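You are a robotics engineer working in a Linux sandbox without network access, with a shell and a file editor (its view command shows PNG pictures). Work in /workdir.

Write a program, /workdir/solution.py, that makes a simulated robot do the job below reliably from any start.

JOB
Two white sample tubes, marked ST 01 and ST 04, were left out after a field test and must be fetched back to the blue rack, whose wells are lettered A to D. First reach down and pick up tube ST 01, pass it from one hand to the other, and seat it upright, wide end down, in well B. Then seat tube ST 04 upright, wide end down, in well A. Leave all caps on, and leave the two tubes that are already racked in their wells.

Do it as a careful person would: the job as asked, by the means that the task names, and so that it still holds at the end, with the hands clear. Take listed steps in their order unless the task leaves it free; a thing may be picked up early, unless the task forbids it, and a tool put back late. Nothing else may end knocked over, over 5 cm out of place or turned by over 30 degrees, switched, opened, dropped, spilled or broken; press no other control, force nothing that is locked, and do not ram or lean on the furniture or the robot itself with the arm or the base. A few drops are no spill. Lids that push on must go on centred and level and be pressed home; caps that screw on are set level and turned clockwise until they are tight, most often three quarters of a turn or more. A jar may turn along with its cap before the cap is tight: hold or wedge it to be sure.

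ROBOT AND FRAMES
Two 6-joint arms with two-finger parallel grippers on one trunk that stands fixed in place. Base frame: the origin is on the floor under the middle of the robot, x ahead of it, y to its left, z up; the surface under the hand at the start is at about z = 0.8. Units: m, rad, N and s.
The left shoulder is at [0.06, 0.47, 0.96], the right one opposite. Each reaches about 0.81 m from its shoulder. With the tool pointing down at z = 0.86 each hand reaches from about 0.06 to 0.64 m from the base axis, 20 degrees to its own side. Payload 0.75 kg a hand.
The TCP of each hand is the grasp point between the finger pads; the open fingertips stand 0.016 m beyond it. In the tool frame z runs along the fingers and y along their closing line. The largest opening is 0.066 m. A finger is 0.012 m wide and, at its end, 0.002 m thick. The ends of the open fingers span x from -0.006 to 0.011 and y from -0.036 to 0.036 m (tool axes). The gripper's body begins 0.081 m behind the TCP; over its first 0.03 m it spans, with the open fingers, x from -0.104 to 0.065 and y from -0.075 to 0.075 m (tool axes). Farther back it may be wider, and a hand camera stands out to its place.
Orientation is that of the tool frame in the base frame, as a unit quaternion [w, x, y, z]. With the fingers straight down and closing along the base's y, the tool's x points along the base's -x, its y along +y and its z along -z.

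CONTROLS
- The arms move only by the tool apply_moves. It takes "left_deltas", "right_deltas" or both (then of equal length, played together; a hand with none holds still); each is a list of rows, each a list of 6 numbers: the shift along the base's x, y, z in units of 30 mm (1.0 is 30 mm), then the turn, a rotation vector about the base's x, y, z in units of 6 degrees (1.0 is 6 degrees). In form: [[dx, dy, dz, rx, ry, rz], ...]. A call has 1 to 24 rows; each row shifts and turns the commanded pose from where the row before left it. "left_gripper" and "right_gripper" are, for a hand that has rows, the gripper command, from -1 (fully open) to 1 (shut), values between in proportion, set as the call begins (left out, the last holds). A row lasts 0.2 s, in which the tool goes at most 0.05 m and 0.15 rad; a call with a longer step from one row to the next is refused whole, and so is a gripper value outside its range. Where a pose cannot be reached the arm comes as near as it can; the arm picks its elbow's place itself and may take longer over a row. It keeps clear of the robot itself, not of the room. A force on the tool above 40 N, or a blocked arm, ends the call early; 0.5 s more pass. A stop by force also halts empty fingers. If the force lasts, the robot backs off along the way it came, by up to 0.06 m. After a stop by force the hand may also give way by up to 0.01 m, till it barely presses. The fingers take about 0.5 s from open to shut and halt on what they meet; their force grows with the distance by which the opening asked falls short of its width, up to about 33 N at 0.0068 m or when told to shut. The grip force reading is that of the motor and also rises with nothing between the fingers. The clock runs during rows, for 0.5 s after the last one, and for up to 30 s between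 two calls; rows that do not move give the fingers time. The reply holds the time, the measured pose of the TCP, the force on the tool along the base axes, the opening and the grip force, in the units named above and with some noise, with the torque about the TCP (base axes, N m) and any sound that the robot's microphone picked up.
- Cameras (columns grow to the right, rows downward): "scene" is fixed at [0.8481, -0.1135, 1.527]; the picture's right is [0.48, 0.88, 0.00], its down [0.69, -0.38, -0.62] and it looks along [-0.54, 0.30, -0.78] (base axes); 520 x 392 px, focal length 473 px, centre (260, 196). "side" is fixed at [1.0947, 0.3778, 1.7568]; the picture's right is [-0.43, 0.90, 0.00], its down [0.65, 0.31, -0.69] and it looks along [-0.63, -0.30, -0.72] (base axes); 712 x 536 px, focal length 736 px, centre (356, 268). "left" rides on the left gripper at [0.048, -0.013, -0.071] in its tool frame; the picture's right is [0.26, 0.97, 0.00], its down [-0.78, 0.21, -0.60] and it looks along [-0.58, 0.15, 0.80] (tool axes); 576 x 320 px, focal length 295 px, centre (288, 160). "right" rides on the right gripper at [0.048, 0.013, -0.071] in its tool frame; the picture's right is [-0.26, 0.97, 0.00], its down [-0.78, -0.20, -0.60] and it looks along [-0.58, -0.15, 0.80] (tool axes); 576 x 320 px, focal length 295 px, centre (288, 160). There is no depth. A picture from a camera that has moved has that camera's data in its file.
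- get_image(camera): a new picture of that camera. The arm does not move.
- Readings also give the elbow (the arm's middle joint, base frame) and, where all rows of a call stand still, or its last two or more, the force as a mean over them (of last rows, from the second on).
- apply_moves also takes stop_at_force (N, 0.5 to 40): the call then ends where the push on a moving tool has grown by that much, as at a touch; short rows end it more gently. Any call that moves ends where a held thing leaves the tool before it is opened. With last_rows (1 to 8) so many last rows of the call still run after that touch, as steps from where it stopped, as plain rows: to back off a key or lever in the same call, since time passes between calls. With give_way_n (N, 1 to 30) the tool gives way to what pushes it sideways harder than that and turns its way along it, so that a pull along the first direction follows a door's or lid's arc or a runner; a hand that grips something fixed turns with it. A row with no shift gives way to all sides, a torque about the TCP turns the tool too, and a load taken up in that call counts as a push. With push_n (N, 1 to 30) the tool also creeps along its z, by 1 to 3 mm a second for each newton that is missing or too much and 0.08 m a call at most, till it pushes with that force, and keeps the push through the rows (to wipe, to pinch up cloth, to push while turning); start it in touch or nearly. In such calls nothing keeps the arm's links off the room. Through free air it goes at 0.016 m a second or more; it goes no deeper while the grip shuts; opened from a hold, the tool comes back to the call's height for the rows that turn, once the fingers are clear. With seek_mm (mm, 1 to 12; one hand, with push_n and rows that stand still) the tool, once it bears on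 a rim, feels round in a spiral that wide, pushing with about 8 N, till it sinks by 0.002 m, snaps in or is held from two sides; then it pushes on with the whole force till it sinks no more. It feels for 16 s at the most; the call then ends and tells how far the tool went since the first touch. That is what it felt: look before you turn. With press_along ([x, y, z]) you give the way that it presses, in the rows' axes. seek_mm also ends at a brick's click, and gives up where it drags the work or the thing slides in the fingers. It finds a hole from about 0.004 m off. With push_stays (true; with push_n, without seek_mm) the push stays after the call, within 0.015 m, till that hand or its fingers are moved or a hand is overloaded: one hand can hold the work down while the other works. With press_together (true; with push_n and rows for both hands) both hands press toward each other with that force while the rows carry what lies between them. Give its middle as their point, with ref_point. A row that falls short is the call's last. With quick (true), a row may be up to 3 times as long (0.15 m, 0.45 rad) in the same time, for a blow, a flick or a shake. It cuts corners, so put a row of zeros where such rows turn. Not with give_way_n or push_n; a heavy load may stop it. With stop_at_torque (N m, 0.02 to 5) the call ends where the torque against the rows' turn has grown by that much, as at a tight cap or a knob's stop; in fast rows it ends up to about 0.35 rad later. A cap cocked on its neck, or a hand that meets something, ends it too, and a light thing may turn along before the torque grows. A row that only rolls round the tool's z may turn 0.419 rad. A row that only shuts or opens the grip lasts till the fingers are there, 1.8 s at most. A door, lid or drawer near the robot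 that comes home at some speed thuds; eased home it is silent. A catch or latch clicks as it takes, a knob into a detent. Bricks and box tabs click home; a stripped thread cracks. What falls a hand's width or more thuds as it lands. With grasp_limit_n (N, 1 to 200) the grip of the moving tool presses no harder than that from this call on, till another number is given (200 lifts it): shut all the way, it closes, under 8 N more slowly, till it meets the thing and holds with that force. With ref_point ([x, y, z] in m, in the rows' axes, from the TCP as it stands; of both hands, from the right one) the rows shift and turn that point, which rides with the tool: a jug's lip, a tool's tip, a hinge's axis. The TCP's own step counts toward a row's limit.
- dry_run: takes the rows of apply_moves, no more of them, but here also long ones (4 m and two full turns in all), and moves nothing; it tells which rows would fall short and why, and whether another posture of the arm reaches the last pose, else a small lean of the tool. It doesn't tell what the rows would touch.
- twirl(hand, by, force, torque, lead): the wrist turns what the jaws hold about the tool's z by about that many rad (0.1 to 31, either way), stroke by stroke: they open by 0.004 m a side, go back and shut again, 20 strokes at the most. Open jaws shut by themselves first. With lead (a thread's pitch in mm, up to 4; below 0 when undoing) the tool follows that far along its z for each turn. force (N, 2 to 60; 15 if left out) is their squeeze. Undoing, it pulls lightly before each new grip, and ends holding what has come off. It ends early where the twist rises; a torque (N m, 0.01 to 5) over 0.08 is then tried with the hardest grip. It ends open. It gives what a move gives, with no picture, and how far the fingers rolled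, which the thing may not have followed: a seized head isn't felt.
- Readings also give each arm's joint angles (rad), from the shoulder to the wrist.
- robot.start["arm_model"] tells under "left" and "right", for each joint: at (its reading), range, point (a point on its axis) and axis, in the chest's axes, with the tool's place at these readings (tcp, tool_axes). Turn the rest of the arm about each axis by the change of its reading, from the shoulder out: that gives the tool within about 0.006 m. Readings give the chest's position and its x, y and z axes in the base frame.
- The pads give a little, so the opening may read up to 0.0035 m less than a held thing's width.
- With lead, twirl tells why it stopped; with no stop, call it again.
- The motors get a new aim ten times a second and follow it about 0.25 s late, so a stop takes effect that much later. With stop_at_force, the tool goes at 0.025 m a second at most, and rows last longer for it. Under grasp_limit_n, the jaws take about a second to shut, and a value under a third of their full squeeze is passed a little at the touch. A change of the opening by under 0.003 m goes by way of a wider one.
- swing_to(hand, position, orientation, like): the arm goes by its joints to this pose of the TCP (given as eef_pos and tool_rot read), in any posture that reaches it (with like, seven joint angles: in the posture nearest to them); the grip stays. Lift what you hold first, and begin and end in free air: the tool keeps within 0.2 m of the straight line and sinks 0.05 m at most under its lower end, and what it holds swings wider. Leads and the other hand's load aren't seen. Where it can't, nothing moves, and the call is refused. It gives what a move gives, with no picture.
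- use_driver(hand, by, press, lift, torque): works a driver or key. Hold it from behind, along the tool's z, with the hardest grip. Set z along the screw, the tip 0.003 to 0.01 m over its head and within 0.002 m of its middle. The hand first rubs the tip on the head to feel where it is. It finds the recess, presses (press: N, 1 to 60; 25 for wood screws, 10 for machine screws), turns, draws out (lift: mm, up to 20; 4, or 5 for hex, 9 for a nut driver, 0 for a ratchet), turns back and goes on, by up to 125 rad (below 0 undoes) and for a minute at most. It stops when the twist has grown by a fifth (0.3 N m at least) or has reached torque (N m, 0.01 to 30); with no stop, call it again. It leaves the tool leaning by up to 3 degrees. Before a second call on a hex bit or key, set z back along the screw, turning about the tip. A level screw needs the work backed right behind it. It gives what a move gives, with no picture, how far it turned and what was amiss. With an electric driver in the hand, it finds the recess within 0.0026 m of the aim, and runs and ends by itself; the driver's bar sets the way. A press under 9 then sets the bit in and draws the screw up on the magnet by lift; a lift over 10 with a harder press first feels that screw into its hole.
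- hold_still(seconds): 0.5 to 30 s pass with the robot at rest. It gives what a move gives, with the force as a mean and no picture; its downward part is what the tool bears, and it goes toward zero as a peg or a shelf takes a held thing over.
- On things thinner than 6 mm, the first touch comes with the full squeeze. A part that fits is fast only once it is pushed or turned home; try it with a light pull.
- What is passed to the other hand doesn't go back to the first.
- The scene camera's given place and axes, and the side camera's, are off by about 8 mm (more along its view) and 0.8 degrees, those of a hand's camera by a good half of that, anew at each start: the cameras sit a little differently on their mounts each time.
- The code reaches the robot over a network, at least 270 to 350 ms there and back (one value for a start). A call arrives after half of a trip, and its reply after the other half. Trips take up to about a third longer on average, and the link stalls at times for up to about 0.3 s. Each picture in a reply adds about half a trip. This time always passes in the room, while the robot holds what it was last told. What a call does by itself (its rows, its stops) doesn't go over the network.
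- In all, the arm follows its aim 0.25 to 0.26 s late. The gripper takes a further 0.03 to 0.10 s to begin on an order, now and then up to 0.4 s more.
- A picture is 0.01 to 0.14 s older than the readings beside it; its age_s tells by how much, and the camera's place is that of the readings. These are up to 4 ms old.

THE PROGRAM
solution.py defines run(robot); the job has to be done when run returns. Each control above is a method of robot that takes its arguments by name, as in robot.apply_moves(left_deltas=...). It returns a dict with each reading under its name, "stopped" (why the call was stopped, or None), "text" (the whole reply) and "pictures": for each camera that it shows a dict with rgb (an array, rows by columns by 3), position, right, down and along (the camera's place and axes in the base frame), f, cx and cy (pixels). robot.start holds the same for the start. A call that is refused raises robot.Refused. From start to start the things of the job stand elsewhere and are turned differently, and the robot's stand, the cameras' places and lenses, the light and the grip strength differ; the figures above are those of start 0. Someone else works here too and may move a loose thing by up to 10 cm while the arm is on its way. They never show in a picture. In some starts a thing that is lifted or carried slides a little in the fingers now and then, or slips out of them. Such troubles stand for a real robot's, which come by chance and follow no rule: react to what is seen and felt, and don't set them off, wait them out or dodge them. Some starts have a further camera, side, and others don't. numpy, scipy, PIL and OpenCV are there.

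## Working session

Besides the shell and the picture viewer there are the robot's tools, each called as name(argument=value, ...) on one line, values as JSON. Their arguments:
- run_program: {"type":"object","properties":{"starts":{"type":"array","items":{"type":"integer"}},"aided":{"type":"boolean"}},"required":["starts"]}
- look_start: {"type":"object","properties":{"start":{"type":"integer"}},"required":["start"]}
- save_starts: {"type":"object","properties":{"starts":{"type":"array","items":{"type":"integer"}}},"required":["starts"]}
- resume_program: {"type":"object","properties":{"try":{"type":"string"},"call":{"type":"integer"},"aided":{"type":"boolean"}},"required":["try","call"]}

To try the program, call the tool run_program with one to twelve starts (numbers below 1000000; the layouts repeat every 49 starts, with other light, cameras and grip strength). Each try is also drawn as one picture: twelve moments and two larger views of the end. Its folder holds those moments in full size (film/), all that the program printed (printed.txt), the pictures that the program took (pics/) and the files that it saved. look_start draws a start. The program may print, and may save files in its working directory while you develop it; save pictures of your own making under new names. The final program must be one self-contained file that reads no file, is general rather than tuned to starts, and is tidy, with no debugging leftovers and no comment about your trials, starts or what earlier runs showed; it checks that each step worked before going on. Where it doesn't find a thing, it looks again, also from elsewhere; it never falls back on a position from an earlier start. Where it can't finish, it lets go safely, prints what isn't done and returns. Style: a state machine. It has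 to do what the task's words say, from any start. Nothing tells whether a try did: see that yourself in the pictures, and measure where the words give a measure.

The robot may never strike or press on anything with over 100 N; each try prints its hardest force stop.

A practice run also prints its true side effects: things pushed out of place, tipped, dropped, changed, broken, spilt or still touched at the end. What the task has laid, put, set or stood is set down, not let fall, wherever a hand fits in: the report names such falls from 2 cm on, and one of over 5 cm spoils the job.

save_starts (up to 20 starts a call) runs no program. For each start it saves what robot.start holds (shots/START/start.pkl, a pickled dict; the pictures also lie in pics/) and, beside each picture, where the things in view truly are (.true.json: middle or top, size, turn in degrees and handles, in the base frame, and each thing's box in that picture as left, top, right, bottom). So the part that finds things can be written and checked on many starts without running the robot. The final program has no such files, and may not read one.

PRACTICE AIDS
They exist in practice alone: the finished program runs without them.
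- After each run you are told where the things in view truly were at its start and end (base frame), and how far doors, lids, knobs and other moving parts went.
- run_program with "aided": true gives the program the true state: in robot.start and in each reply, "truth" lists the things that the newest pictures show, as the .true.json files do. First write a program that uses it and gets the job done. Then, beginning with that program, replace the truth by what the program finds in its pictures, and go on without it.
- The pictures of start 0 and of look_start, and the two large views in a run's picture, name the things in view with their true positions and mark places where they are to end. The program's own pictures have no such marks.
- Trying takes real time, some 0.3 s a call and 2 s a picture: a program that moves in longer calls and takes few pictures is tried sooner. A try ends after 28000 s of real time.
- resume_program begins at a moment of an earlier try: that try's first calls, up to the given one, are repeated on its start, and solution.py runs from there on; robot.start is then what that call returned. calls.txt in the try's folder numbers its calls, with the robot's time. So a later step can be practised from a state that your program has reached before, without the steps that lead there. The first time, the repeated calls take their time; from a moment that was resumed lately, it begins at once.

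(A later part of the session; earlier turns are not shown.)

```bash
cd /workdir; ls; ls dev; python dev/dig.py 013 | head -200
```

```text
__pycache__
dev
dev_v1
pics
runs
shots
solution.py
start0
__pycache__
ba.py
bench.pkl
bench.py
build.sh
debug.py
dig.py
ed.py
errs.pkl
f0.txt
f1.txt
fake.py
fake_all.txt
fits.pkl
kin.py
lib.py
m0.png
m1.png
mkbench.py
mont.py
old
p0_base.py
p1_vision.py
p2_label.py
p3_arm.py
p4_plan.py
p5_world.py
p6_job.py
rep.py
replay.py
summ.py
t1.py
t10.py
t11.py
t12.py
t13.py
t14.py
t2.py
t20.py
t21.py
t22.py
t23.py
t24.py
t25.py
t26.py
t3.py
t4.py
t5.py
t6.py
t7.py
t8.py
t9.py
013_start14 341.4s real 736 cpu 62 pics 105 align [3, 3] err max 1.3 grips 14 17 143 |
013_start26 323.9s real 689 cpu 55 pics 103 align [3, 3] err max 1.3 grips 138 165 158 |
013_start27 328.0s real 702 cpu 59 pics 100 align [3, 3] err max 1.6 grips 135 162 142 |
013_start28 353.8s real 753 cpu 55 pics 103 align [3, 3] err max 2.1 grips 136 157 151 |
013_start29 343.7s real 713 cpu 52 pics 104 align [3, 3] err max 0.8 grips 137 169 134 |
013_start30 394.1s real 838 cpu 73 pics 121 align [3, 3, 3] err max 1.8 grips 138 159 144 | LOWE: #194 !! SETBACK the tube has not gone into the well
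013_start31 334.9s real 717 cpu 55 pics 98 align [3, 3] err max 1.5 grips 138 159 146 |
013_start32 325.4s real 696 cpu 58 pics 94 align [3, 3] err max 1.1 grips 139 164 141 |
013_start33 358.6s real 769 cpu 60 pics 111 align [3, 5] err max 1.2 grips 14 158 147 | LIFT:trk11FF LIFT:trk12FF HOVE: #69 REFUSED swing_to it found no way there; nothing moved [57.0, 37.9, 0.0, 55.5, -8
013_start34 379.1s real 810 cpu 66 pics 105 align [4, 4] err max 2.0 grips 135 163 134 | LIFT:trk11FF LIFT:trk12FF PRES:trk14FF PRES:trk15FF LET_:trk20FF LET_:trk21FF LIFT:trk35FF LIFT:trk36FF HOVE: #172 REFUSED swing_to it found no way there; nothing moved [36.6, 28.3, 0.0, 78.4, 4 HOVE:trk38FF HOVE:trk39FF
```

```bash
cd /workdir; cat dev/p0_base.py dev/p3_arm.py
```

```text
"""Fetches the sample tubes ST 01 and ST 04 back to wells B and A of the blue rack.

Things are found by fitting models of them to the pictures, and every camera is tied to the
rack. The hands hold a tube from the side and correct their own errors from what they see.
"""
import contextlib
import copy
import enum
import itertools

import cv2
import numpy as np
from scipy.ndimage import gaussian_filter, gaussian_filter1d, maximum_filter, maximum_filter1d
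from scipy.spatial.distance import cdist
from scipy.spatial.transform import Rotation

UP = np.array([0.0, 0.0, 1.0])
TABLE_Z = 0.8
WORK_AREA = np.array([[0.16, -0.55], [0.88, 0.62]])  # the part of the table that the hands can reach
DEG = np.pi / 180
RANDOM = np.random.default_rng(0)


class Setback(Exception):
    """A step did not work; the job has to take stock before it goes on."""


# --------------------------------------------------------------------- geometry

def length(v):
    return np.linalg.norm(v, axis=-1)


def unit(v):
    return v / np.maximum(length(v)[..., None], 1e-12)


def turn(vector):
    return Rotation.from_rotvec(vector).as_matrix()


def turn_vector(matrix):
    return Rotation.from_matrix(matrix).as_rotvec()


def about(axis, angle):
    """Rotation matrices about the x (0), y (1) or z (2) axis."""
    i, j = (axis + 1) % 3, (axis + 2) % 3
    matrix = np.zeros(np.shape(angle) + (3, 3))
    matrix[..., axis, axis] = 1
    matrix[..., i, i] = matrix[..., j, j] = np.cos(angle)
    matrix[..., j, i], matrix[..., i, j] = np.sin(angle), -np.sin(angle)
    return matrix


def transposed(matrix):
    return np.swapaxes(matrix, -1, -2)


def angle_between(a, b):
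    return np.arctan2(length(np.cross(a, b)), (a * b).sum(-1))


def swing(a, b):
    """The least rotation that takes direction a to direction b."""
    return turn(unit(np.cross(a, b)) * angle_between(a, b))


def ramp(value, full):
    return np.clip(value / full, 0.0, 1.0)


def within_work_area(points):
    return ((points[..., :2] > WORK_AREA[0]) & (points[..., :2] < WORK_AREA[1])).all(-1)


def table_grid(pitch, height):
    """Rows and columns of points that cover the work area at this height."""
    x, y = np.mgrid[slice(*WORK_AREA[:, 0], pitch), slice(*WORK_AREA[:, 1], pitch)]
    return np.dstack([x, y, np.full(x.shape, TABLE_Z + height)])


class Pose:
    """A rigid frame, or a row of them: position p and axes R (as columns)."""

    def __init__(self, p=(0, 0, 0), R=np.eye(3)):
        rows = np.broadcast_shapes(np.shape(p)[:-1], np.shape(R)[:-2])
        self.p, self.R = p + np.zeros(rows + (3,)), R + np.zeros(rows + (3, 3))

    def __matmul__(self, other):
        return Pose(self.p + (self.R @ other.p[..., None])[..., 0], self.R @ other.R)

    def __getitem__(self, rows):
        return Pose(self.p[rows], self.R[rows])

    @property
    def axis(self):
        return self.R[..., 2]

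    def inverse(self):
        return Pose(R=transposed(self.R)) @ Pose(-self.p)

    def point(self, local):
        """These local points in the base frame; a row of frames gives a set of points each."""
        return np.asarray(local) @ transposed(self.R) + (self.p if self.p.ndim == 1 else self.p[:, None])

    def local(self, points):
        return self.inverse().point(points)

    def at(self, height):
        """The point at this height on the frame's z axis."""
        return self.p + np.multiply.outer(height, self.axis)

    def shifted(self, offset):
        return Pose(self.p + offset, self.R)

    def nudged(self, step, pivot):
        """Turned by step[3:] about the pivot, then shifted by step[:3]."""
        return Pose(pivot + step[..., :3], turn(step[..., 3:])) @ self.shifted(-pivot)

    def step_to(self, other):
        """The shift and turn from this pose to the other."""
        return np.concatenate([other.p - self.p, turn_vector(other.R @ transposed(self.R))], -1)


def lining_up(a, b):
    """The least motion that takes the origin and z axis of pose a to those of pose b."""
    return Pose(b.p, swing(a.axis, b.axis)) @ Pose(-a.p)


def rod(a, b, radius, count):
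    """A row of spheres (x, y, z, radius) from a to b."""
    return np.insert(np.linspace(a, b, count, axis=-2), 3, radius, -1)


def placed(pose, spheres):
    return np.insert(pose.point(spheres[:, :3]), 3, spheres[:, 3], -1)


def subsets(items):
    """All choices from these items, the fullest first."""
    return [chosen for count in range(len(items), 0, -1) for chosen in itertools.combinations(items, count)]


def anneal(score, start, spread, rounds=6, count=300):
    """Random search for the best score near a start; score takes rows of parameters."""
    best, spread = np.array(start, float), np.array(spread, float)
    for _ in range(rounds):
        trials = best + RANDOM.normal(size=(count, len(best))) * spread
        trials[0] = best
        scores = score(trials)
        best = trials[np.argmax(scores)]
        spread *= 0.65
    return best, scores.max()

# ------------------------------------------------------------------------- arms

UPPER_ARM, CROOK = np.hypot(0.3, 0.06), np.arctan2(0.06, 0.3)
FOREARM, HAND_LENGTH = 0.3, 0.1997
LEVEL_TOOL = about(1, np.pi / 2)  # fingers along the base's x, camera underneath
JOINT_WEIGHTS = np.array([0.5, 0.45, 0.35, 0.12, 0.2, 0.08])
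SHOULDER = np.eye(6)[1]
LEAD_LIMITS = np.array([[-0.7, -3.8, -1.8, -3, -3, -3], [0.7, 0.5, 1.2, 3, 3, 3]]) * DEG  # of aim over reading
FLAW_DOUBT = np.diag(np.r_[np.array([1.0, 0.4, 0.5, 2.1, 1.9, 2.0]) * DEG, 0.009, 0.009, 0.006] ** 2)
FULL_OPENING, NARROW_OPENING, HOLDING_OPENING, LEAST_HOLD = 0.066, 0.046, 0.014, 0.007
FINGER_SPHERES = np.array([
    (0.004, 0.001, 0.011, 0.005), (0.003, 0.003, 0.001, 0.008), (-0.003, 0.006, -0.013, 0.008),
    (0.010, 0.006, -0.013, 0.008), (-0.005, 0.008, -0.028, 0.011), (0.012, 0.008, -0.028, 0.011),
    (-0.009, 0.012, -0.046, 0.014), (0.015, 0.012, -0.046, 0.014), (0.003, 0.014, -0.068, 0.022)])
PALM_SPHERES = np.vstack(
    [rod((x, -0.06, -0.098), (x, 0.06, -0.098), 0.021, 6) for x in (-0.008, 0.02, 0.048)]
    + [rod((-0.083, 0, -0.105), (-0.035, 0, -0.105), 0.031, 3), rod((0, 0, -0.13), (0, 0, -0.2), 0.042, 3)])


class Arm:
    """The kinematics of one arm; joint positions come singly or in rows."""

    def __init__(self, name, start):
        model = start["arm_model"][name]
        side = 1 if name == "right" else -1
        self.signs = np.array([side, 1, 1, side, 1, side])
        self.stated_shoulder = np.add(start["chest position"], model["point"][1])
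        self.limits = np.delete(model["range"], 2, 0).T + [[0.1], [-0.1]]
        self.flaws = np.zeros(9)  # how far the six joints and the shoulder's place are off their readings

    @property
    def shoulder(self):
        return self.stated_shoulder + self.flaws[6:]

    def links(self, joints):
        """The elbow's place and the tool's pose."""
        waist, shoulder, elbow, twist, bend, roll = ((joints + self.flaws[:6]) * self.signs).T
        plane = about(2, waist)
        corner = self.shoulder + UPPER_ARM * (plane @ about(1, shoulder + CROOK))[..., 2]
        forearm = plane @ about(1, shoulder + elbow - np.pi / 2)
        axes = forearm @ about(0, twist) @ about(1, bend) @ about(0, roll) @ LEVEL_TOOL
        return corner, Pose(corner + FOREARM * forearm[..., 0] + HAND_LENGTH * axes[..., 2], axes)

    def tool_at(self, joints):
        return self.links(joints)[1]

    def stretch(self, tools):
        return length(tools.at(-HAND_LENGTH) - self.shoulder)

    def span(self, a, b):
        """How far the tool goes and turns at most on the way between two joint positions."""
        tools = self.tool_at(np.linspace(a, b, 11))
        return 10 * length(tools[:-1].step_to(tools[1:]).reshape(-1, 2, 3)).max(0)

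    def solve(self, tools, near=np.zeros(6)):
        """Joint positions for a row of tool poses, the wrist nearest to near; NaN where out of reach."""
        wrist, stretch = tools.at(-HAND_LENGTH) - self.shoulder, self.stretch(tools)
        reachable = (stretch > 0.15) & (stretch < UPPER_ARM + FOREARM - 0.004)
        stretch = np.where(reachable, stretch, FOREARM)
        waist, rise = np.arctan2(wrist[:, 1], wrist[:, 0]), np.arctan2(wrist[:, 2], length(wrist[:, :2]))
        spread = UPPER_ARM ** 2 - FOREARM ** 2
        shoulder = np.pi / 2 - rise - np.arccos((stretch ** 2 + spread) / (2 * UPPER_ARM * stretch)) - CROOK
        slope = np.arccos((stretch ** 2 - spread) / (2 * FOREARM * stretch)) - rise
        rest = transposed(about(2, waist) @ about(1, slope)) @ tools.R @ LEVEL_TOOL.T
        options = self.signs * np.array([np.column_stack([
            waist, shoulder, slope + np.pi / 2 - shoulder, np.arctan2(s * rest[:, 1, 0], -s * rest[:, 2, 0]),
            s * np.arccos(np.clip(rest[:, 0, 0], -1, 1)), np.arctan2(s * rest[:, 0, 1], s * rest[:, 0, 2])])
            for s in (1, -1)]) - self.flaws[:6]
        allowed = reachable & ((options > self.limits[0]) & (options < self.limits[1])).all(2)
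        best = np.where(allowed, np.abs(options - near)[..., 3:] @ [1, 0, 0.5], np.inf).argmin(0)
        return np.where(allowed.any(0)[:, None], options[best, np.arange(len(best))], np.nan)

    def refine(self, joints, goal, free_axis):
        """Joint positions near these that give the tool this pose. Where a straight wrist
        would have to spin round for it, the turn about the free axis is let go."""
        weights = np.eye(6)
        weights[3:, 3:] = 0.15 * (np.eye(3) - 0.9 * np.outer(free_axis, free_axis))
        start, damping = joints, 0.003 ** 2
        for _ in range(4):
            tool = self.tool_at(joints)
            slopes = weights @ tool.step_to(self.tool_at(joints + 1e-5 * np.eye(6))).T / 1e-5
            step = np.linalg.solve(slopes.T @ slopes + damping * np.eye(6),
                                   slopes.T @ weights @ tool.step_to(goal) + damping * (start - joints))
            joints = np.clip(joints + step * min(1, 0.4 / (np.abs(step).max() + 1e-9)), *self.limits)
        return joints

    def straight_path(self, joints, step, free_axis, pace):
        """Joint positions that take the tool through this shift and turn, about a pace apart."""
        start, path = self.tool_at(joints), [joints]
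        count = int(max(length(step[:3]) / pace, length(step[3:]) / 0.05)) + 1
        for part in np.arange(1, count + 1) / count:
            path.append(self.refine(path[-1], start.nudged(part * step, start.p), free_axis))


class Hand(Arm):
    """An arm as it truly is, with its gripper and camera: what is known of it, and how to move it."""

    def __init__(self, robot, name):
        super().__init__(name, robot.start)
        self.robot, self.name, self.other = robot, name, None
        self.motors = Arm(name, robot.start)  # the arm as its motors tell it
        self.doubt = FLAW_DOUBT
        self.misfit = Pose()  # what the flaws leave unexplained in the present posture
        self.load = None      # the pose of a held tube in the tool frame
        self.shunned = np.zeros((0, 6))
        self.asked_opening = FULL_OPENING
        self.update(robot.start)
        self.aim, self.aim_known = self.joints, False  # the joint positions that are commanded
        self.mount = self.stated_mount = self.read.inverse() @ View(robot.start["pictures"][name]).camera
        self.mount_support = 0
        self.open_view = self.view(robot.start["pictures"][name])

    def update(self, reply):
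        w, x, y, z = reply[self.name + "_tool_rot"]
        self.read = Pose(reply[self.name + "_eef_pos"], Rotation.from_quat([x, y, z, w]).as_matrix())
        self.joints = np.delete(reply[self.name + "_joint angles"], 2)
        self.opening = reply[self.name + "_width"]

    @property
    def tool(self):
        return self.read @ self.motors.tool_at(self.joints).inverse() @ self.tool_at(self.joints) @ self.misfit

    @property
    def held(self):
        return self.tool @ self.load

    def correct(self, seen, known, marks):
        """Learns the arm's flaws from a thing that its camera shows in one pose and that is known
        to be in another; marks are points of the thing."""
        in_tool, self.misfit = self.tool.inverse() @ seen, Pose()
        local = in_tool.point(marks)
        moves = self.tool_at(self.joints + 1e-5 * np.eye(6)).point(local) - self.tool_at(self.joints).point(local)
        slopes = np.hstack([moves.reshape(6, -1).T / 1e-5, np.tile(np.eye(3), (len(marks), 1))])
        gain = np.linalg.solve(slopes @ self.doubt @ slopes.T + 0.003 ** 2 * np.eye(marks.size), slopes @ self.doubt).T
        self.flaws = self.flaws + gain @ (known.point(marks) - self.tool.point(local)).ravel()
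        self.doubt = self.doubt - gain @ slopes @ self.doubt + 0.01 * FLAW_DOUBT
        self.misfit = self.tool.inverse() @ lining_up(self.tool @ in_tool, known) @ self.tool

    def note_load(self, seen):
        """Learns from where the held tube is seen: how it has slid or turned in the fingers, if
        that is marked, and for the rest the arm's flaws."""
        in_tool = self.tool.inverse() @ seen
        axis = unit(in_tool.axis * [1, 0, 1])
        before, now = self.load.inverse().p[2], in_tool.inverse().p[2]
        if abs(now - before) > 0.015 or angle_between(axis, self.load.axis) > 7 * DEG:
            self.load = Pose(self.load.at(before) - now * axis, swing(self.load.axis, axis) @ self.load.R)
        self.correct(self.held, seen, TUBE_MARKS)

    def shun(self, joints):
        """Notes that something did not work in these joint positions."""
        self.shunned = np.vstack([self.shunned, np.nan_to_num(joints)])

    def dislike(self, joints):
        """For rows of joint positions: a cost for being like those that are shunned."""
        return 1.5 * np.exp(-(cdist(joints * JOINT_WEIGHTS, self.shunned * JOINT_WEIGHTS) / 0.08) ** 2).sum(1)

    def view(self, picture):
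        """A picture of the hand's camera, placed by where it shows the fingers, and these masked."""
        view = View(picture, self)
        self.read = view.camera @ self.stated_mount.inverse()
        if self.mount_support < 0.85 and self.opening > FULL_OPENING - 0.003:
            fit = fit_fingers(view, self.read, self.opening)
            if fit.support > max(self.mount_support, 0.5):
                self.mount, self.mount_support = fit.pose.inverse() @ view.camera, fit.support
        view.camera = self.tool @ self.mount
        for side in (-1, 1):
            view.hide(self.tool.point(finger_corners(side, self.opening)), 3)
        return view

    # The room that the arm takes up.

    def spheres(self, joints, opening=None, loaded=True):
        finger = FINGER_SPHERES + [0, (opening or self.opening) / 2, 0, 0]
        parts = [finger, finger * [1, -1, 1, 1], PALM_SPHERES]
        if self.load and loaded:
            parts.append(placed(self.load, TUBE_SPHERES))
        elbow, tool = self.links(joints)
        forearm = rod(tool.at(-HAND_LENGTH), elbow, 0.04, 8)[..., 1:, :]
        return np.concatenate([placed(tool, np.vstack(parts)), forearm], -2)

    def lowest(self, joints):
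        """How high above the table the hand, or its tube, is at its lowest in these joint positions."""
        spheres = self.spheres(joints)
        return (spheres[..., 2] - spheres[..., 3]).min() - TABLE_Z

    def gaps(self, joints, obstacles, opening=None, loaded=True):
        """For rows of joint positions: the gap to each of the obstacles."""
        spheres = self.spheres(joints, opening, loaded)
        gaps = cdist(spheres.reshape(-1, 4)[:, :3], obstacles[:, :3]).reshape(*spheres.shape[:2], -1)
        return (gaps - spheres[..., 3:]).min(1) - obstacles[:, 3]

    def clearance(self, joints, obstacles):
        return self.gaps(joints, obstacles).min(1)

    def route(self, goal, obstacles):
        """Corners of a path in joint space from here to the goal that keeps clear, or None."""
        ends = np.array([self.joints, goal])
        tools, end_gaps = self.tool_at(ends), self.clearance(ends, obstacles)
        if end_gaps[1] < 0:
            return None

        def is_clear(a, b, margin):
            path = np.linspace(a, b, int(np.abs(b - a) @ JOINT_WEIGHTS / 0.025) + 3)
            needed = end_gaps - 0.003 + 0.25 * cdist(self.tool_at(path).p, tools.p)
            return (self.clearance(path, obstacles) > np.minimum(needed.min(1), margin)).all()

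        def ways_out(i, margin):
            count = 40
            shifts = (np.outer(RANDOM.uniform(0, 0.25, count), UP) + RANDOM.normal(size=(count, 3)) * [0.04, 0.04, 0]
                      - np.outer(RANDOM.uniform(0, 0.1, count), tools[i].axis))
            corners = self.solve(tools[i].shifted(shifts), ends[i])
            return np.array([ends[i]] + [c for c in corners if np.isfinite(c[0]) and is_clear(ends[i], c, margin)])

        for margin in (0.05, 0.035, 0.02):
            if is_clear(*ends, margin):
                return ends
            firsts, lasts = ways_out(0, margin), ways_out(1, margin)
            firsts_w, lasts_w, ends_w = (joints * JOINT_WEIGHTS for joints in (firsts, lasts, ends))
            lengths = cdist(firsts_w, ends_w[:1]) + cdist(firsts_w, lasts_w) + cdist(ends_w[1:], lasts_w)
            order = np.argsort(lengths, axis=None)
            for i, j in zip(*np.unravel_index(np.r_[order[:60], order[60::8]], lengths.shape)):
                if is_clear(firsts[i], lasts[j], margin):
                    return np.array([ends[0], firsts[i], lasts[j], goal])[[True, i > 0, j > 0, True]]
        return None

    # Moving.

    def take_reply(self, reply):
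        """Takes in the readings after a move; tells whether the move was followed to its end."""
        for hand in (self, self.other):
            hand.update(reply)
        followed = not reply["stopped"] and "out of reach" not in reply["text"]
        if not followed:
            self.aim, self.aim_known = self.joints, False
        for hand in (self, self.other):
            if hand.load and hand.opening < LEAST_HOLD:
                hand.load = None
                raise Setback(f"the tube has left the {hand.name} hand")
        if reply["stopped"]:
            raise Setback(f"the {self.name} arm was stopped: {reply['stopped']}")
        return followed

    def command(self, rows, **options):
        deltas = {self.name + "_deltas": np.round(rows, 4).tolist()}
        return self.take_reply(self.robot.apply_moves(**deltas, **options))

    def play(self, aims):
        """Aims at these joint positions in turn, and comes to rest."""
        tools = self.motors.tool_at(np.vstack([self.aim, aims, aims[-1]]))
        steps = tools[:-1].step_to(tools[1:]) / np.repeat([0.03, 6 * DEG], 3)
        counts = (length(steps.reshape(-1, 2, 3)).max(1) / 1.35).astype(int) + 1
        rows = np.repeat(steps / counts[:, None], counts, 0)
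        if all(self.command(part) for part in np.array_split(rows, -(-len(rows) // 24))):
            self.aim = aims[-1]

    def shoulder_lead(self, joints, change):
        """By how much the shoulder's aim must lead for it to turn this way against its friction."""
        reach = length((self.tool_at(joints).p - self.shoulder)[:2])
        return -0.35 * DEG if change > 0 else -4.4 * DEG * reach

    def travel(self, goal):
        """Goes evenly to these joint positions: by rows where the wrist stays bent, else by swings."""
        aim = goal + SHOULDER * self.shoulder_lead(goal, goal[1] - self.joints[1])
        self.misfit = Pose()
        if self.aim_known and min(self.aim[4] * np.sign(aim[4]), abs(aim[4])) > 20 * DEG:
            self.ease(aim)
        else:
            for joints in np.linspace(self.aim, aim, int(self.span(self.aim, aim)[0] / 0.15) + 2)[1:]:
                self.swing(joints)
        if length(self.tool.p - self.tool_at(goal).p) > 0.035:
            raise Setback(f"the {self.name} arm did not arrive")

    def ease(self, aim):
        shift, angle = self.span(self.aim, aim)
        count = max(shift / (0.018 if self.load else 0.028), angle / 0.1, np.abs(aim - self.aim).max() / 0.12)
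        evenly = np.linspace(0, 1, int(1.2 * count) + 2)[1:]
        self.play(self.aim + np.outer(0.7 * evenly + 0.15 * (1 - np.cos(np.pi * evenly)), aim - self.aim))

    def swing(self, aim):
        tool = self.motors.tool_at(aim)
        x, y, z, w = Rotation.from_matrix(tool.R).as_quat().tolist()
        try:
            reply = self.robot.swing_to(hand=self.name, position=tool.p.tolist(), orientation=[w, x, y, z],
                                        like=np.insert(aim, 2, 0).tolist())
        except self.robot.Refused:
            self.ease(aim)
        else:
            self.aim, self.aim_known = aim, True
            self.take_reply(reply)

    def glide(self, goal, free_axis=UP, pace=0.01, across=0.004, along=0.004, attempts=6):
        """Goes straight to a tool pose, till the tool, or the foot of its tube, is within these
        misses across and along the free axis. It never pushes hard."""
        marks = np.array([self.load.p, self.load.at(0.08)] if self.load else [(0, 0, 0), (0.08, 0, 0)])
        for attempt in range(attempts):
            step = self.tool.step_to(goal)
            misses = goal.point(marks) - self.tool.point(marks)
            level = abs(step[:3] @ free_axis) < along
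            if level and (length(np.cross(misses, free_axis)) < [across, across + 0.0012]).all():
                return
            if attempt:
                step[3:] -= (step[3:] @ free_axis) * free_axis
                step[:3] -= level * (step[:3] @ free_axis) * free_axis
            path = self.straight_path(self.joints, step, free_axis, pace)
            lead, change = self.aim - self.joints, path[-1, 1] - path[0, 1]
            if abs(change) > 0.2 * DEG:
                wanted = self.shoulder_lead(path[0], change)
                lead[1] = max(lead[1], wanted) if change > 0 else min(lead[1], wanted)
            self.play(path + np.clip(lead, *LEAD_LIMITS * (1 if self.aim_known else 2)))
        if length(self.tool.p - goal.p) > 0.015:
            raise Setback(f"the {self.name} hand did not get to its place")

    def touch_down(self):
        """Sinks step by step until the held tube bears on something."""
        for _ in range(40):
            before = self.tool
            self.glide(before.shifted(-0.008 * UP), pace=0.004, along=0.003, attempts=2)
            if before.p[2] - self.tool.p[2] < 0.004:
                return

    def relax(self):
        """Aims at where the arm is, so that it does not spring away when it lets go."""
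        lead = (self.shoulder_lead(self.joints, 1) + self.shoulder_lead(self.joints, -1)) / 2
        self.play((self.joints + SHOULDER * lead)[None])

    def open(self, opening=FULL_OPENING):
        self.load = None
        if opening != self.asked_opening:
            self.asked_opening = opening
            self.command(np.zeros((3, 6)), **{self.name + "_gripper": 1 - 2 * opening / FULL_OPENING})

    def close(self):
        """Shuts the fingers. Tells whether they have met something as thick as a tube, and opens them again if not."""
        before, self.asked_opening = self.asked_opening, 0
        self.command(np.zeros((5, 6)), **{self.name + "_gripper": 1.0})
        if LEAST_HOLD < self.opening < 0.025:
            return True
        self.open(before)
        return False
```

```bash
cd /workdir; cat dev/p6_job.py
```

```text
# ---------------------------------------------------------------------- the job

ORDERS = {"ST 01": "B", "ST 04": "A"}
TO_BE_PASSED = "ST 01"
PITCHES = (8, 15, 22, 29, 36)
GIVING_GRIPS = side_grips({0.155: 0, 0.097: 1}, PITCHES[:4])
TAKING_GRIPS = side_grips({0.097: 0, 0.089: 0.4, 0.155: 0}, PITCHES[:4])
SEATING_GRIPS = side_grips({0.125: 0, 0.105: 0.2, 0.145: 0.2}, PITCHES)
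LYING_GRIPS = side_grips({0.125: 0, 0.105: 0.2, 0.145: 0.2}, (0, 10, 20, 30), depth=-0.007)
MOST_FRESH_STARTS = 20


class State(enum.Enum):
    SURVEY = "find the rack and the tubes"
    IDENTIFY = "read the labels"
    CHOOSE = "choose the next tube and the hand for it"
    REACH = "reach for the tube"
    GRASP = "grasp the tube"
    LIFT = "lift the tube"
    PRESENT = "hold the tube out to the other hand"
    LET_GO = "leave the tube to the other hand"
    HOVER = "bring the tube over its well"
    OBSERVE = "bring the free hand's camera to the well"
    ALIGN = "line the tube up with its well"
    LOWER = "lower the tube into its well"
    RELEASE = "release the tube"
    PUT_DOWN = "stand the tube on the table"
    DRAW_BACK = "draw the hands back for a fresh start"
    FINISH = "take the hands clear"
    GIVE_UP = "let go safely"
    DONE = "done"


class Job:
    """The state machine: each state is a method that returns the next state."""

    def __init__(self, robot):
        self.world = World(robot)
        self.failures = Setback, robot.Refused
        self.tube = self.hand = None  # the tube whose turn it is, and the hand that is to grasp it
        self.grips = []               # the grips that it may use, with their costs
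        self.stance = None            # the tool pose that it is bound for
        self.after_lift = None        # the state that is due while the tube is held
        self.fresh_starts = 0

    def run(self):
        state = State.SURVEY
        while state is not State.DONE:
            try:
                state = getattr(self, state.name.lower())()
            except self.failures as failure:
                print(f"Could not {state.value}: {failure}")
                for hand in self.world.hands:
                    hand.shun(hand.joints)
                state = State.DRAW_BACK
        for line in self.left_undone() or ["Both tubes are seated in their wells."]:
            print(line)

    def left_undone(self):
        tubes = self.world.tubes
        lines = [f"Not done: {name} is not seated in well {letter}." for name, letter in ORDERS.items()
                 if not any(tube.name == name and self.is_seated(tube) for tube in tubes)]
        if not any(tube.name == TO_BE_PASSED and tube.receiver for tube in tubes):
            lines.append(f"Not done: {TO_BE_PASSED} has not been passed from hand to hand.")
        return lines + [f"Not done: the {hand.name} hand found no safe place to put its tube down."
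                        for hand in self.world.hands if hand.load]

    @property
    def well(self):
        return well_pose(self.world.rack, ORDERS[self.tube.name])

    @property
    def over_well(self):
        """Where the tube first hovers, from its well: above it, and aside from its neighbours."""
        offsets = [(self.well.p - tube.pose.p) * [1, 1, 0] for tube in self.world.resting(self.tube)]
        return 0.075 * UP + 0.012 * sum(unit(offset) for offset in offsets if length(offset) < 0.1)

    def seating_stance(self, hand, grip):
        return best_stance(hand, self.well, grip, self.world.things(self.tube), NARROW_OPENING, self.over_well)

    def is_seated(self, tube):
        return (tube.set_down and not tube.lost and self.world.well_holding(tube.pose) == ORDERS[tube.name]
                and tube.pose.p[2] < TABLE_Z + WELL_FLOOR + 0.007 and tube.pose.axis[2] > np.cos(4 * DEG))

    # Taking stock.

    def survey(self):
        self.world.survey()
        return State.CHOOSE if self.world.tubes[0].name else State.IDENTIFY

    def identify(self):
        world = self.world
        for view in itertools.chain(world.fixed_views(), map(world.glance, world.hands)):
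            world.read_labels(view)
        for attempt in range(12):
            if world.name_tubes():
                return State.CHOOSE
            tube = min(world.tubes, key=lambda tube: tube.sides_seen.sum() + 8 * RANDOM.random())
            if tube.sides_seen.all():
                tube.sides_seen[:] = False
            hands = sorted(world.hands, key=lambda hand: length(hand.shoulder - tube.middle))
            hand = hands[int(attempt % 3 == 2 and length(hands[1].shoulder - tube.middle) < 0.75)]

            def appeal(eyes):
                steepness = np.abs(unit(eyes - tube.middle) @ tube.pose.axis)
                return (0.25 * (tube.sides_facing(eyes) & ~tube.sides_seen).sum(1)
                        - 20 * np.maximum(length(eyes - tube.middle) / np.sqrt(1 - steepness ** 2) - 0.4, 0))

            if world.look_at(hand, tube.pose.at(np.linspace(0.05, 0.19, 5)), appeal, tube):
                world.watch()
                world.read_labels(world.glance(hand))
            else:
                world.park(hand.other)
        raise Setback("no label could be read")

    def seatable(self, hand, grips):
        """These grips, with what it costs this hand to seat the tube in each added."""
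        return [(grip, cost + self.seating_stance(hand, grip)[0]) for grip, cost in grips]

    def taking_grips(self, taker, giver_grip):
        return self.seatable(taker, [(grip, cost) for grip, cost in TAKING_GRIPS
                                     if abs(grip.p[2] - giver_grip.p[2]) > 0.045])

    def ways(self, hand):
        """What this hand could do with the tube: the state that would follow the lift, and the grips for that."""
        tube = self.tube
        if tube.pose.axis[2] > 0.97:
            if tube.receiver is hand or not (tube.receiver or tube.name == TO_BE_PASSED):
                yield State.HOVER, self.seatable(hand, SEATING_GRIPS)
            if tube.receiver is not hand:
                yield State.PRESENT, [(grip, cost + 4 + min(more for _, more in self.taking_grips(hand.other, grip)))
                                      for grip, cost in GIVING_GRIPS]
        surcharge = 25 + 3 * (tube.receiver is hand.other)
        yield State.PUT_DOWN, ([(grip, cost + surcharge) for grip, cost in SEATING_GRIPS]
                               + [(grip, cost + surcharge + 1) for grip, cost in LYING_GRIPS])

    def choose(self):
        world = self.world
        if self.tube and self.tube.holder:
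            return self.after_lift
        waiting = [tube for name in ORDERS for tube in world.tubes if tube.name == name and not self.is_seated(tube)]
        if not waiting:
            return State.FINISH
        self.tube = tube = waiting[0]
        cost, self.hand, self.after_lift, self.grips = min(
            ((best_grasp(hand, tube.pose, grips, world.things(tube))[0], hand, state, grips)
             for hand in world.hands for state, grips in self.ways(hand)), key=lambda plan: plan[0])
        if not np.isfinite(cost):
            raise Setback(f"{tube.name} is out of reach")
        if not world.park(self.hand.other) and world.park(self.hand):
            world.park(self.hand.other)
        return State.REACH

    # Grasping, from the table or from the other hand.

    def reach(self):
        world, hand, tube = self.world, self.hand, self.tube
        _, self.stance, opening = best_grasp(hand, tube.pose, self.grips, world.obstacles(hand, tube))
        if not self.stance:
            raise Setback("there is no room for the hand")
        ready = self.stance.shifted(STAND_OFF * backward(self.stance, tube.pose))
        if not tube.holder:
            overhead = np.r_[ready.p[:2], TABLE_Z + 0.3]
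            if world.look_at(hand, tube.pose.at(np.linspace(0.02, 0.19, 5)),
                             lambda eyes: -12 * length(eyes - overhead), tube):
                world.watch()
                if not world.sight(world.glance(hand), tube, 0.015, 3 * DEG):
                    raise Setback("the hand's camera does not show the tube")
        hand.open(opening)
        world.bring(hand, ready)
        return State.GRASP

    def grasp(self):
        world, hand, tube = self.world, self.hand, self.tube
        back, sighted = backward(self.stance, tube.pose), False
        if not tube.holder:
            world.watch()
        for gap, shift, tilt in ((0.042, 0.012, 3 * DEG), (0, 0.005, 1.5 * DEG), (0, 0.003, DEG)):
            if world.sight(world.hand_view(hand), tube, shift if sighted else 0.012, tilt):
                sighted = True
            elif gap or sighted:
                world.watch()
            else:
                raise Setback("the hand's camera does not show the tube")
            hand.glide(self.stance.shifted(gap * back), tube.pose.axis, across=0.004 if gap else 0.002)
        if not hand.close():
            raise Setback("the fingers have missed the tube")
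        hand.load = hand.tool.inverse() @ tube.pose
        giver, tube.holder, tube.set_down = tube.holder, hand, False
        if giver:
            giver.load, tube.receiver, self.after_lift = None, hand, State.HOVER
        return State.LET_GO if giver else State.LIFT

    def lift(self):
        self.hand.glide(self.hand.tool.shifted(0.05 * UP))
        self.world.check_grip(self.tube)
        return self.after_lift

    def present(self):
        world, giver = self.world, self.tube.holder
        self.hand, self.grips = giver.other, self.taking_grips(giver.other, giver.load.inverse())
        grip, cost = min(self.grips, key=lambda option: option[1], default=(None, np.inf))
        tool = np.isfinite(cost) and meeting_place(giver, grip, world.things(), world.taken_places())
        if not tool:
            return State.PUT_DOWN
        world.park(self.hand)
        world.bring(giver, tool)
        world.check_grip(self.tube)
        return State.REACH

    def let_go(self):
        giver = self.hand.other
        giver.open()
        giver.glide(giver.tool.shifted(STAND_OFF * backward(giver.tool, self.tube.pose)))
        self.world.check_grip(self.tube)
        return State.HOVER

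    # Seating.

    def hover(self):
        world, hand = self.world, self.tube.holder
        cost, self.stance = self.seating_stance(hand, hand.load.inverse())
        if not np.isfinite(cost):
            return State.PUT_DOWN
        back = backward(self.stance, self.well)
        if world.go(hand, self.stance.shifted(np.outer([0.21, 0.21, 0.15], UP) + np.outer([0.03, 0.08, 0.05], back))):
            world.check_grip(self.tube)
            self.stance = self.seating_stance(hand, hand.load.inverse())[1]
        world.bring(hand, self.stance.shifted(self.over_well))
        return State.OBSERVE

    def observe(self):
        world, hand, well = self.world, self.tube.holder, self.well
        fixed_sight = unit(next(iter(world.fixed.values())).p - well.p)

        def appeal(eyes):
            sights = eyes - well.at(WELL_DEPTH)
            return (2 * ramp(angle_between(sights, fixed_sight), 60 * DEG) - 14 * length(sights)
                    - 3 * np.abs(unit(sights)[:, 2] - 0.65))

        rim = well.point(0.03 * SIDES[::9] + WELL_DEPTH * UP)
        points = np.vstack([rim, well.at(np.array([0.05, 0.11, 0.14, 0.17])),
                            world.rack.point([(x, y, 0.015) for x in (-0.035, 0.035) for y in (0, 0.11)])])
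        ahead = hand.spheres(hand.solve(self.stance.shifted(np.outer([0, STAND_OFF], backward(self.stance, well)))))
        for least in (50, 40, 30, 19):
            if not world.look_at(hand.other, points, appeal, self.tube, ahead.reshape(-1, 4)):
                break
            view = world.hand_view(hand.other)
            if world.tie_to_rack(view, view.camera.p, 0.012, 2.5 * DEG) >= least and view.look(rim)[1].all():
                break
            hand.other.shun(hand.other.joints)
        return State.ALIGN

    def measure(self, shift, tilt):
        """Notes where the held tube is seen; gives its pose in its well's frame."""
        hand = self.tube.holder
        seen = self.world.measure_at_rack(self.tube, hand.other, shift, tilt)
        hand.note_load(seen)
        return self.well.inverse() @ seen

    def steer(self, height, **options):
        """Moves the tube upright onto its well's axis, its foot so high above the floor. Tells whether it got down."""
        hand, goal = self.tube.holder, self.well.shifted(height * UP)
        hand.glide(lining_up(hand.held, goal) @ hand.tool, **options)
        return hand.held.p[2] < goal.p[2] + 0.004

    def align(self):
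        self.measure(0.012, 3 * DEG)
        self.steer(WELL_DEPTH + 0.022)
        self.measure(0.006, 1.5 * DEG)
        for attempt in range(6):
            self.steer(WELL_DEPTH + 0.007, across=0.0008, along=0.003)
            seen = self.measure(0.004, 1.5 * DEG)
            if length(seen.p[:2]) < 0.0013 + 0.0002 * attempt and angle_between(seen.axis, UP) < 2 * DEG:
                return State.LOWER
        raise Setback("the tube does not come to rest over the well")

    def lower(self):
        for height in (WELL_DEPTH + 0.001, WELL_DEPTH - 0.005, WELL_DEPTH - 0.011):
            if not self.steer(height, pace=0.003, across=0.0015, along=0.003):
                break
        seen = self.measure(0.004, 1.5 * DEG)
        if seen.p[2] > WELL_DEPTH - 0.004 or length(seen.p[:2]) > 0.006:
            raise Setback("the tube has not gone into the well")
        for _ in range(3):
            self.steer(0.001, pace=0.004, across=0.003, along=0.003, attempts=3)
            if self.measure(0.004, 1.5 * DEG).p[2] < 0.005:
                return State.RELEASE
        raise Setback("the tube does not reach the well's floor")

    def leave(self):
        """Opens the hand a little and draws it back from the tube, which stays where it is."""
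        tube, hand = self.tube, self.tube.holder
        hand.relax()
        tube.resting, tube.holder, centred = tube.pose, None, hand.tool
        hand.open(NARROW_OPENING)
        hand.glide(centred.shifted(0.008 * UP), across=0.003)
        hand.glide(centred.shifted(0.012 * UP + STAND_OFF * backward(centred, Pose())))
        hand.open()

    def release(self):
        tube, observer = self.tube, self.tube.holder.other
        tube.set_down = True
        self.leave()
        tube.resting = self.world.measure_at_rack(tube, observer, 0.004, 2 * DEG)
        if not self.is_seated(tube):
            tube.set_down = False
            raise Setback("the tube is not seated")
        return State.CHOOSE

    # Starting afresh, and ending.

    def put_down(self):
        world, hand = self.world, self.tube.holder
        tool = standing_place(hand, world.things(), world.taken_places())
        if not tool:
            raise Setback("there is no room on the table")
        world.bring(hand, tool.shifted(0.06 * UP))
        world.check_grip(self.tube)
        hand.glide(lining_up(hand.held, Pose((*hand.held.p[:2], TABLE_Z + 0.025))) @ hand.tool)
        hand.touch_down()
        self.leave()
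        return State.DRAW_BACK

    def draw_back(self):
        for hand in sorted(self.world.hands, key=lambda hand: bool(hand.load)):
            hand.doubt = FLAW_DOUBT
            with contextlib.suppress(*self.failures):
                self.world.withdraw(hand)
                if not hand.load:
                    hand.open()
        self.fresh_starts += 1
        return State.SURVEY if self.fresh_starts < MOST_FRESH_STARTS else State.GIVE_UP

    def finish(self):
        for hand in self.world.hands * 2:
            self.world.park(hand)
        self.world.watch()
        return State.DONE

    def give_up(self):
        self.world.unsure = False
        for _ in range(3):
            with contextlib.suppress(*self.failures):
                if any(hand.load for hand in self.world.hands):
                    self.put_down()
            self.draw_back()
        return State.DONE


def run(robot):
    Job(robot).run()
```

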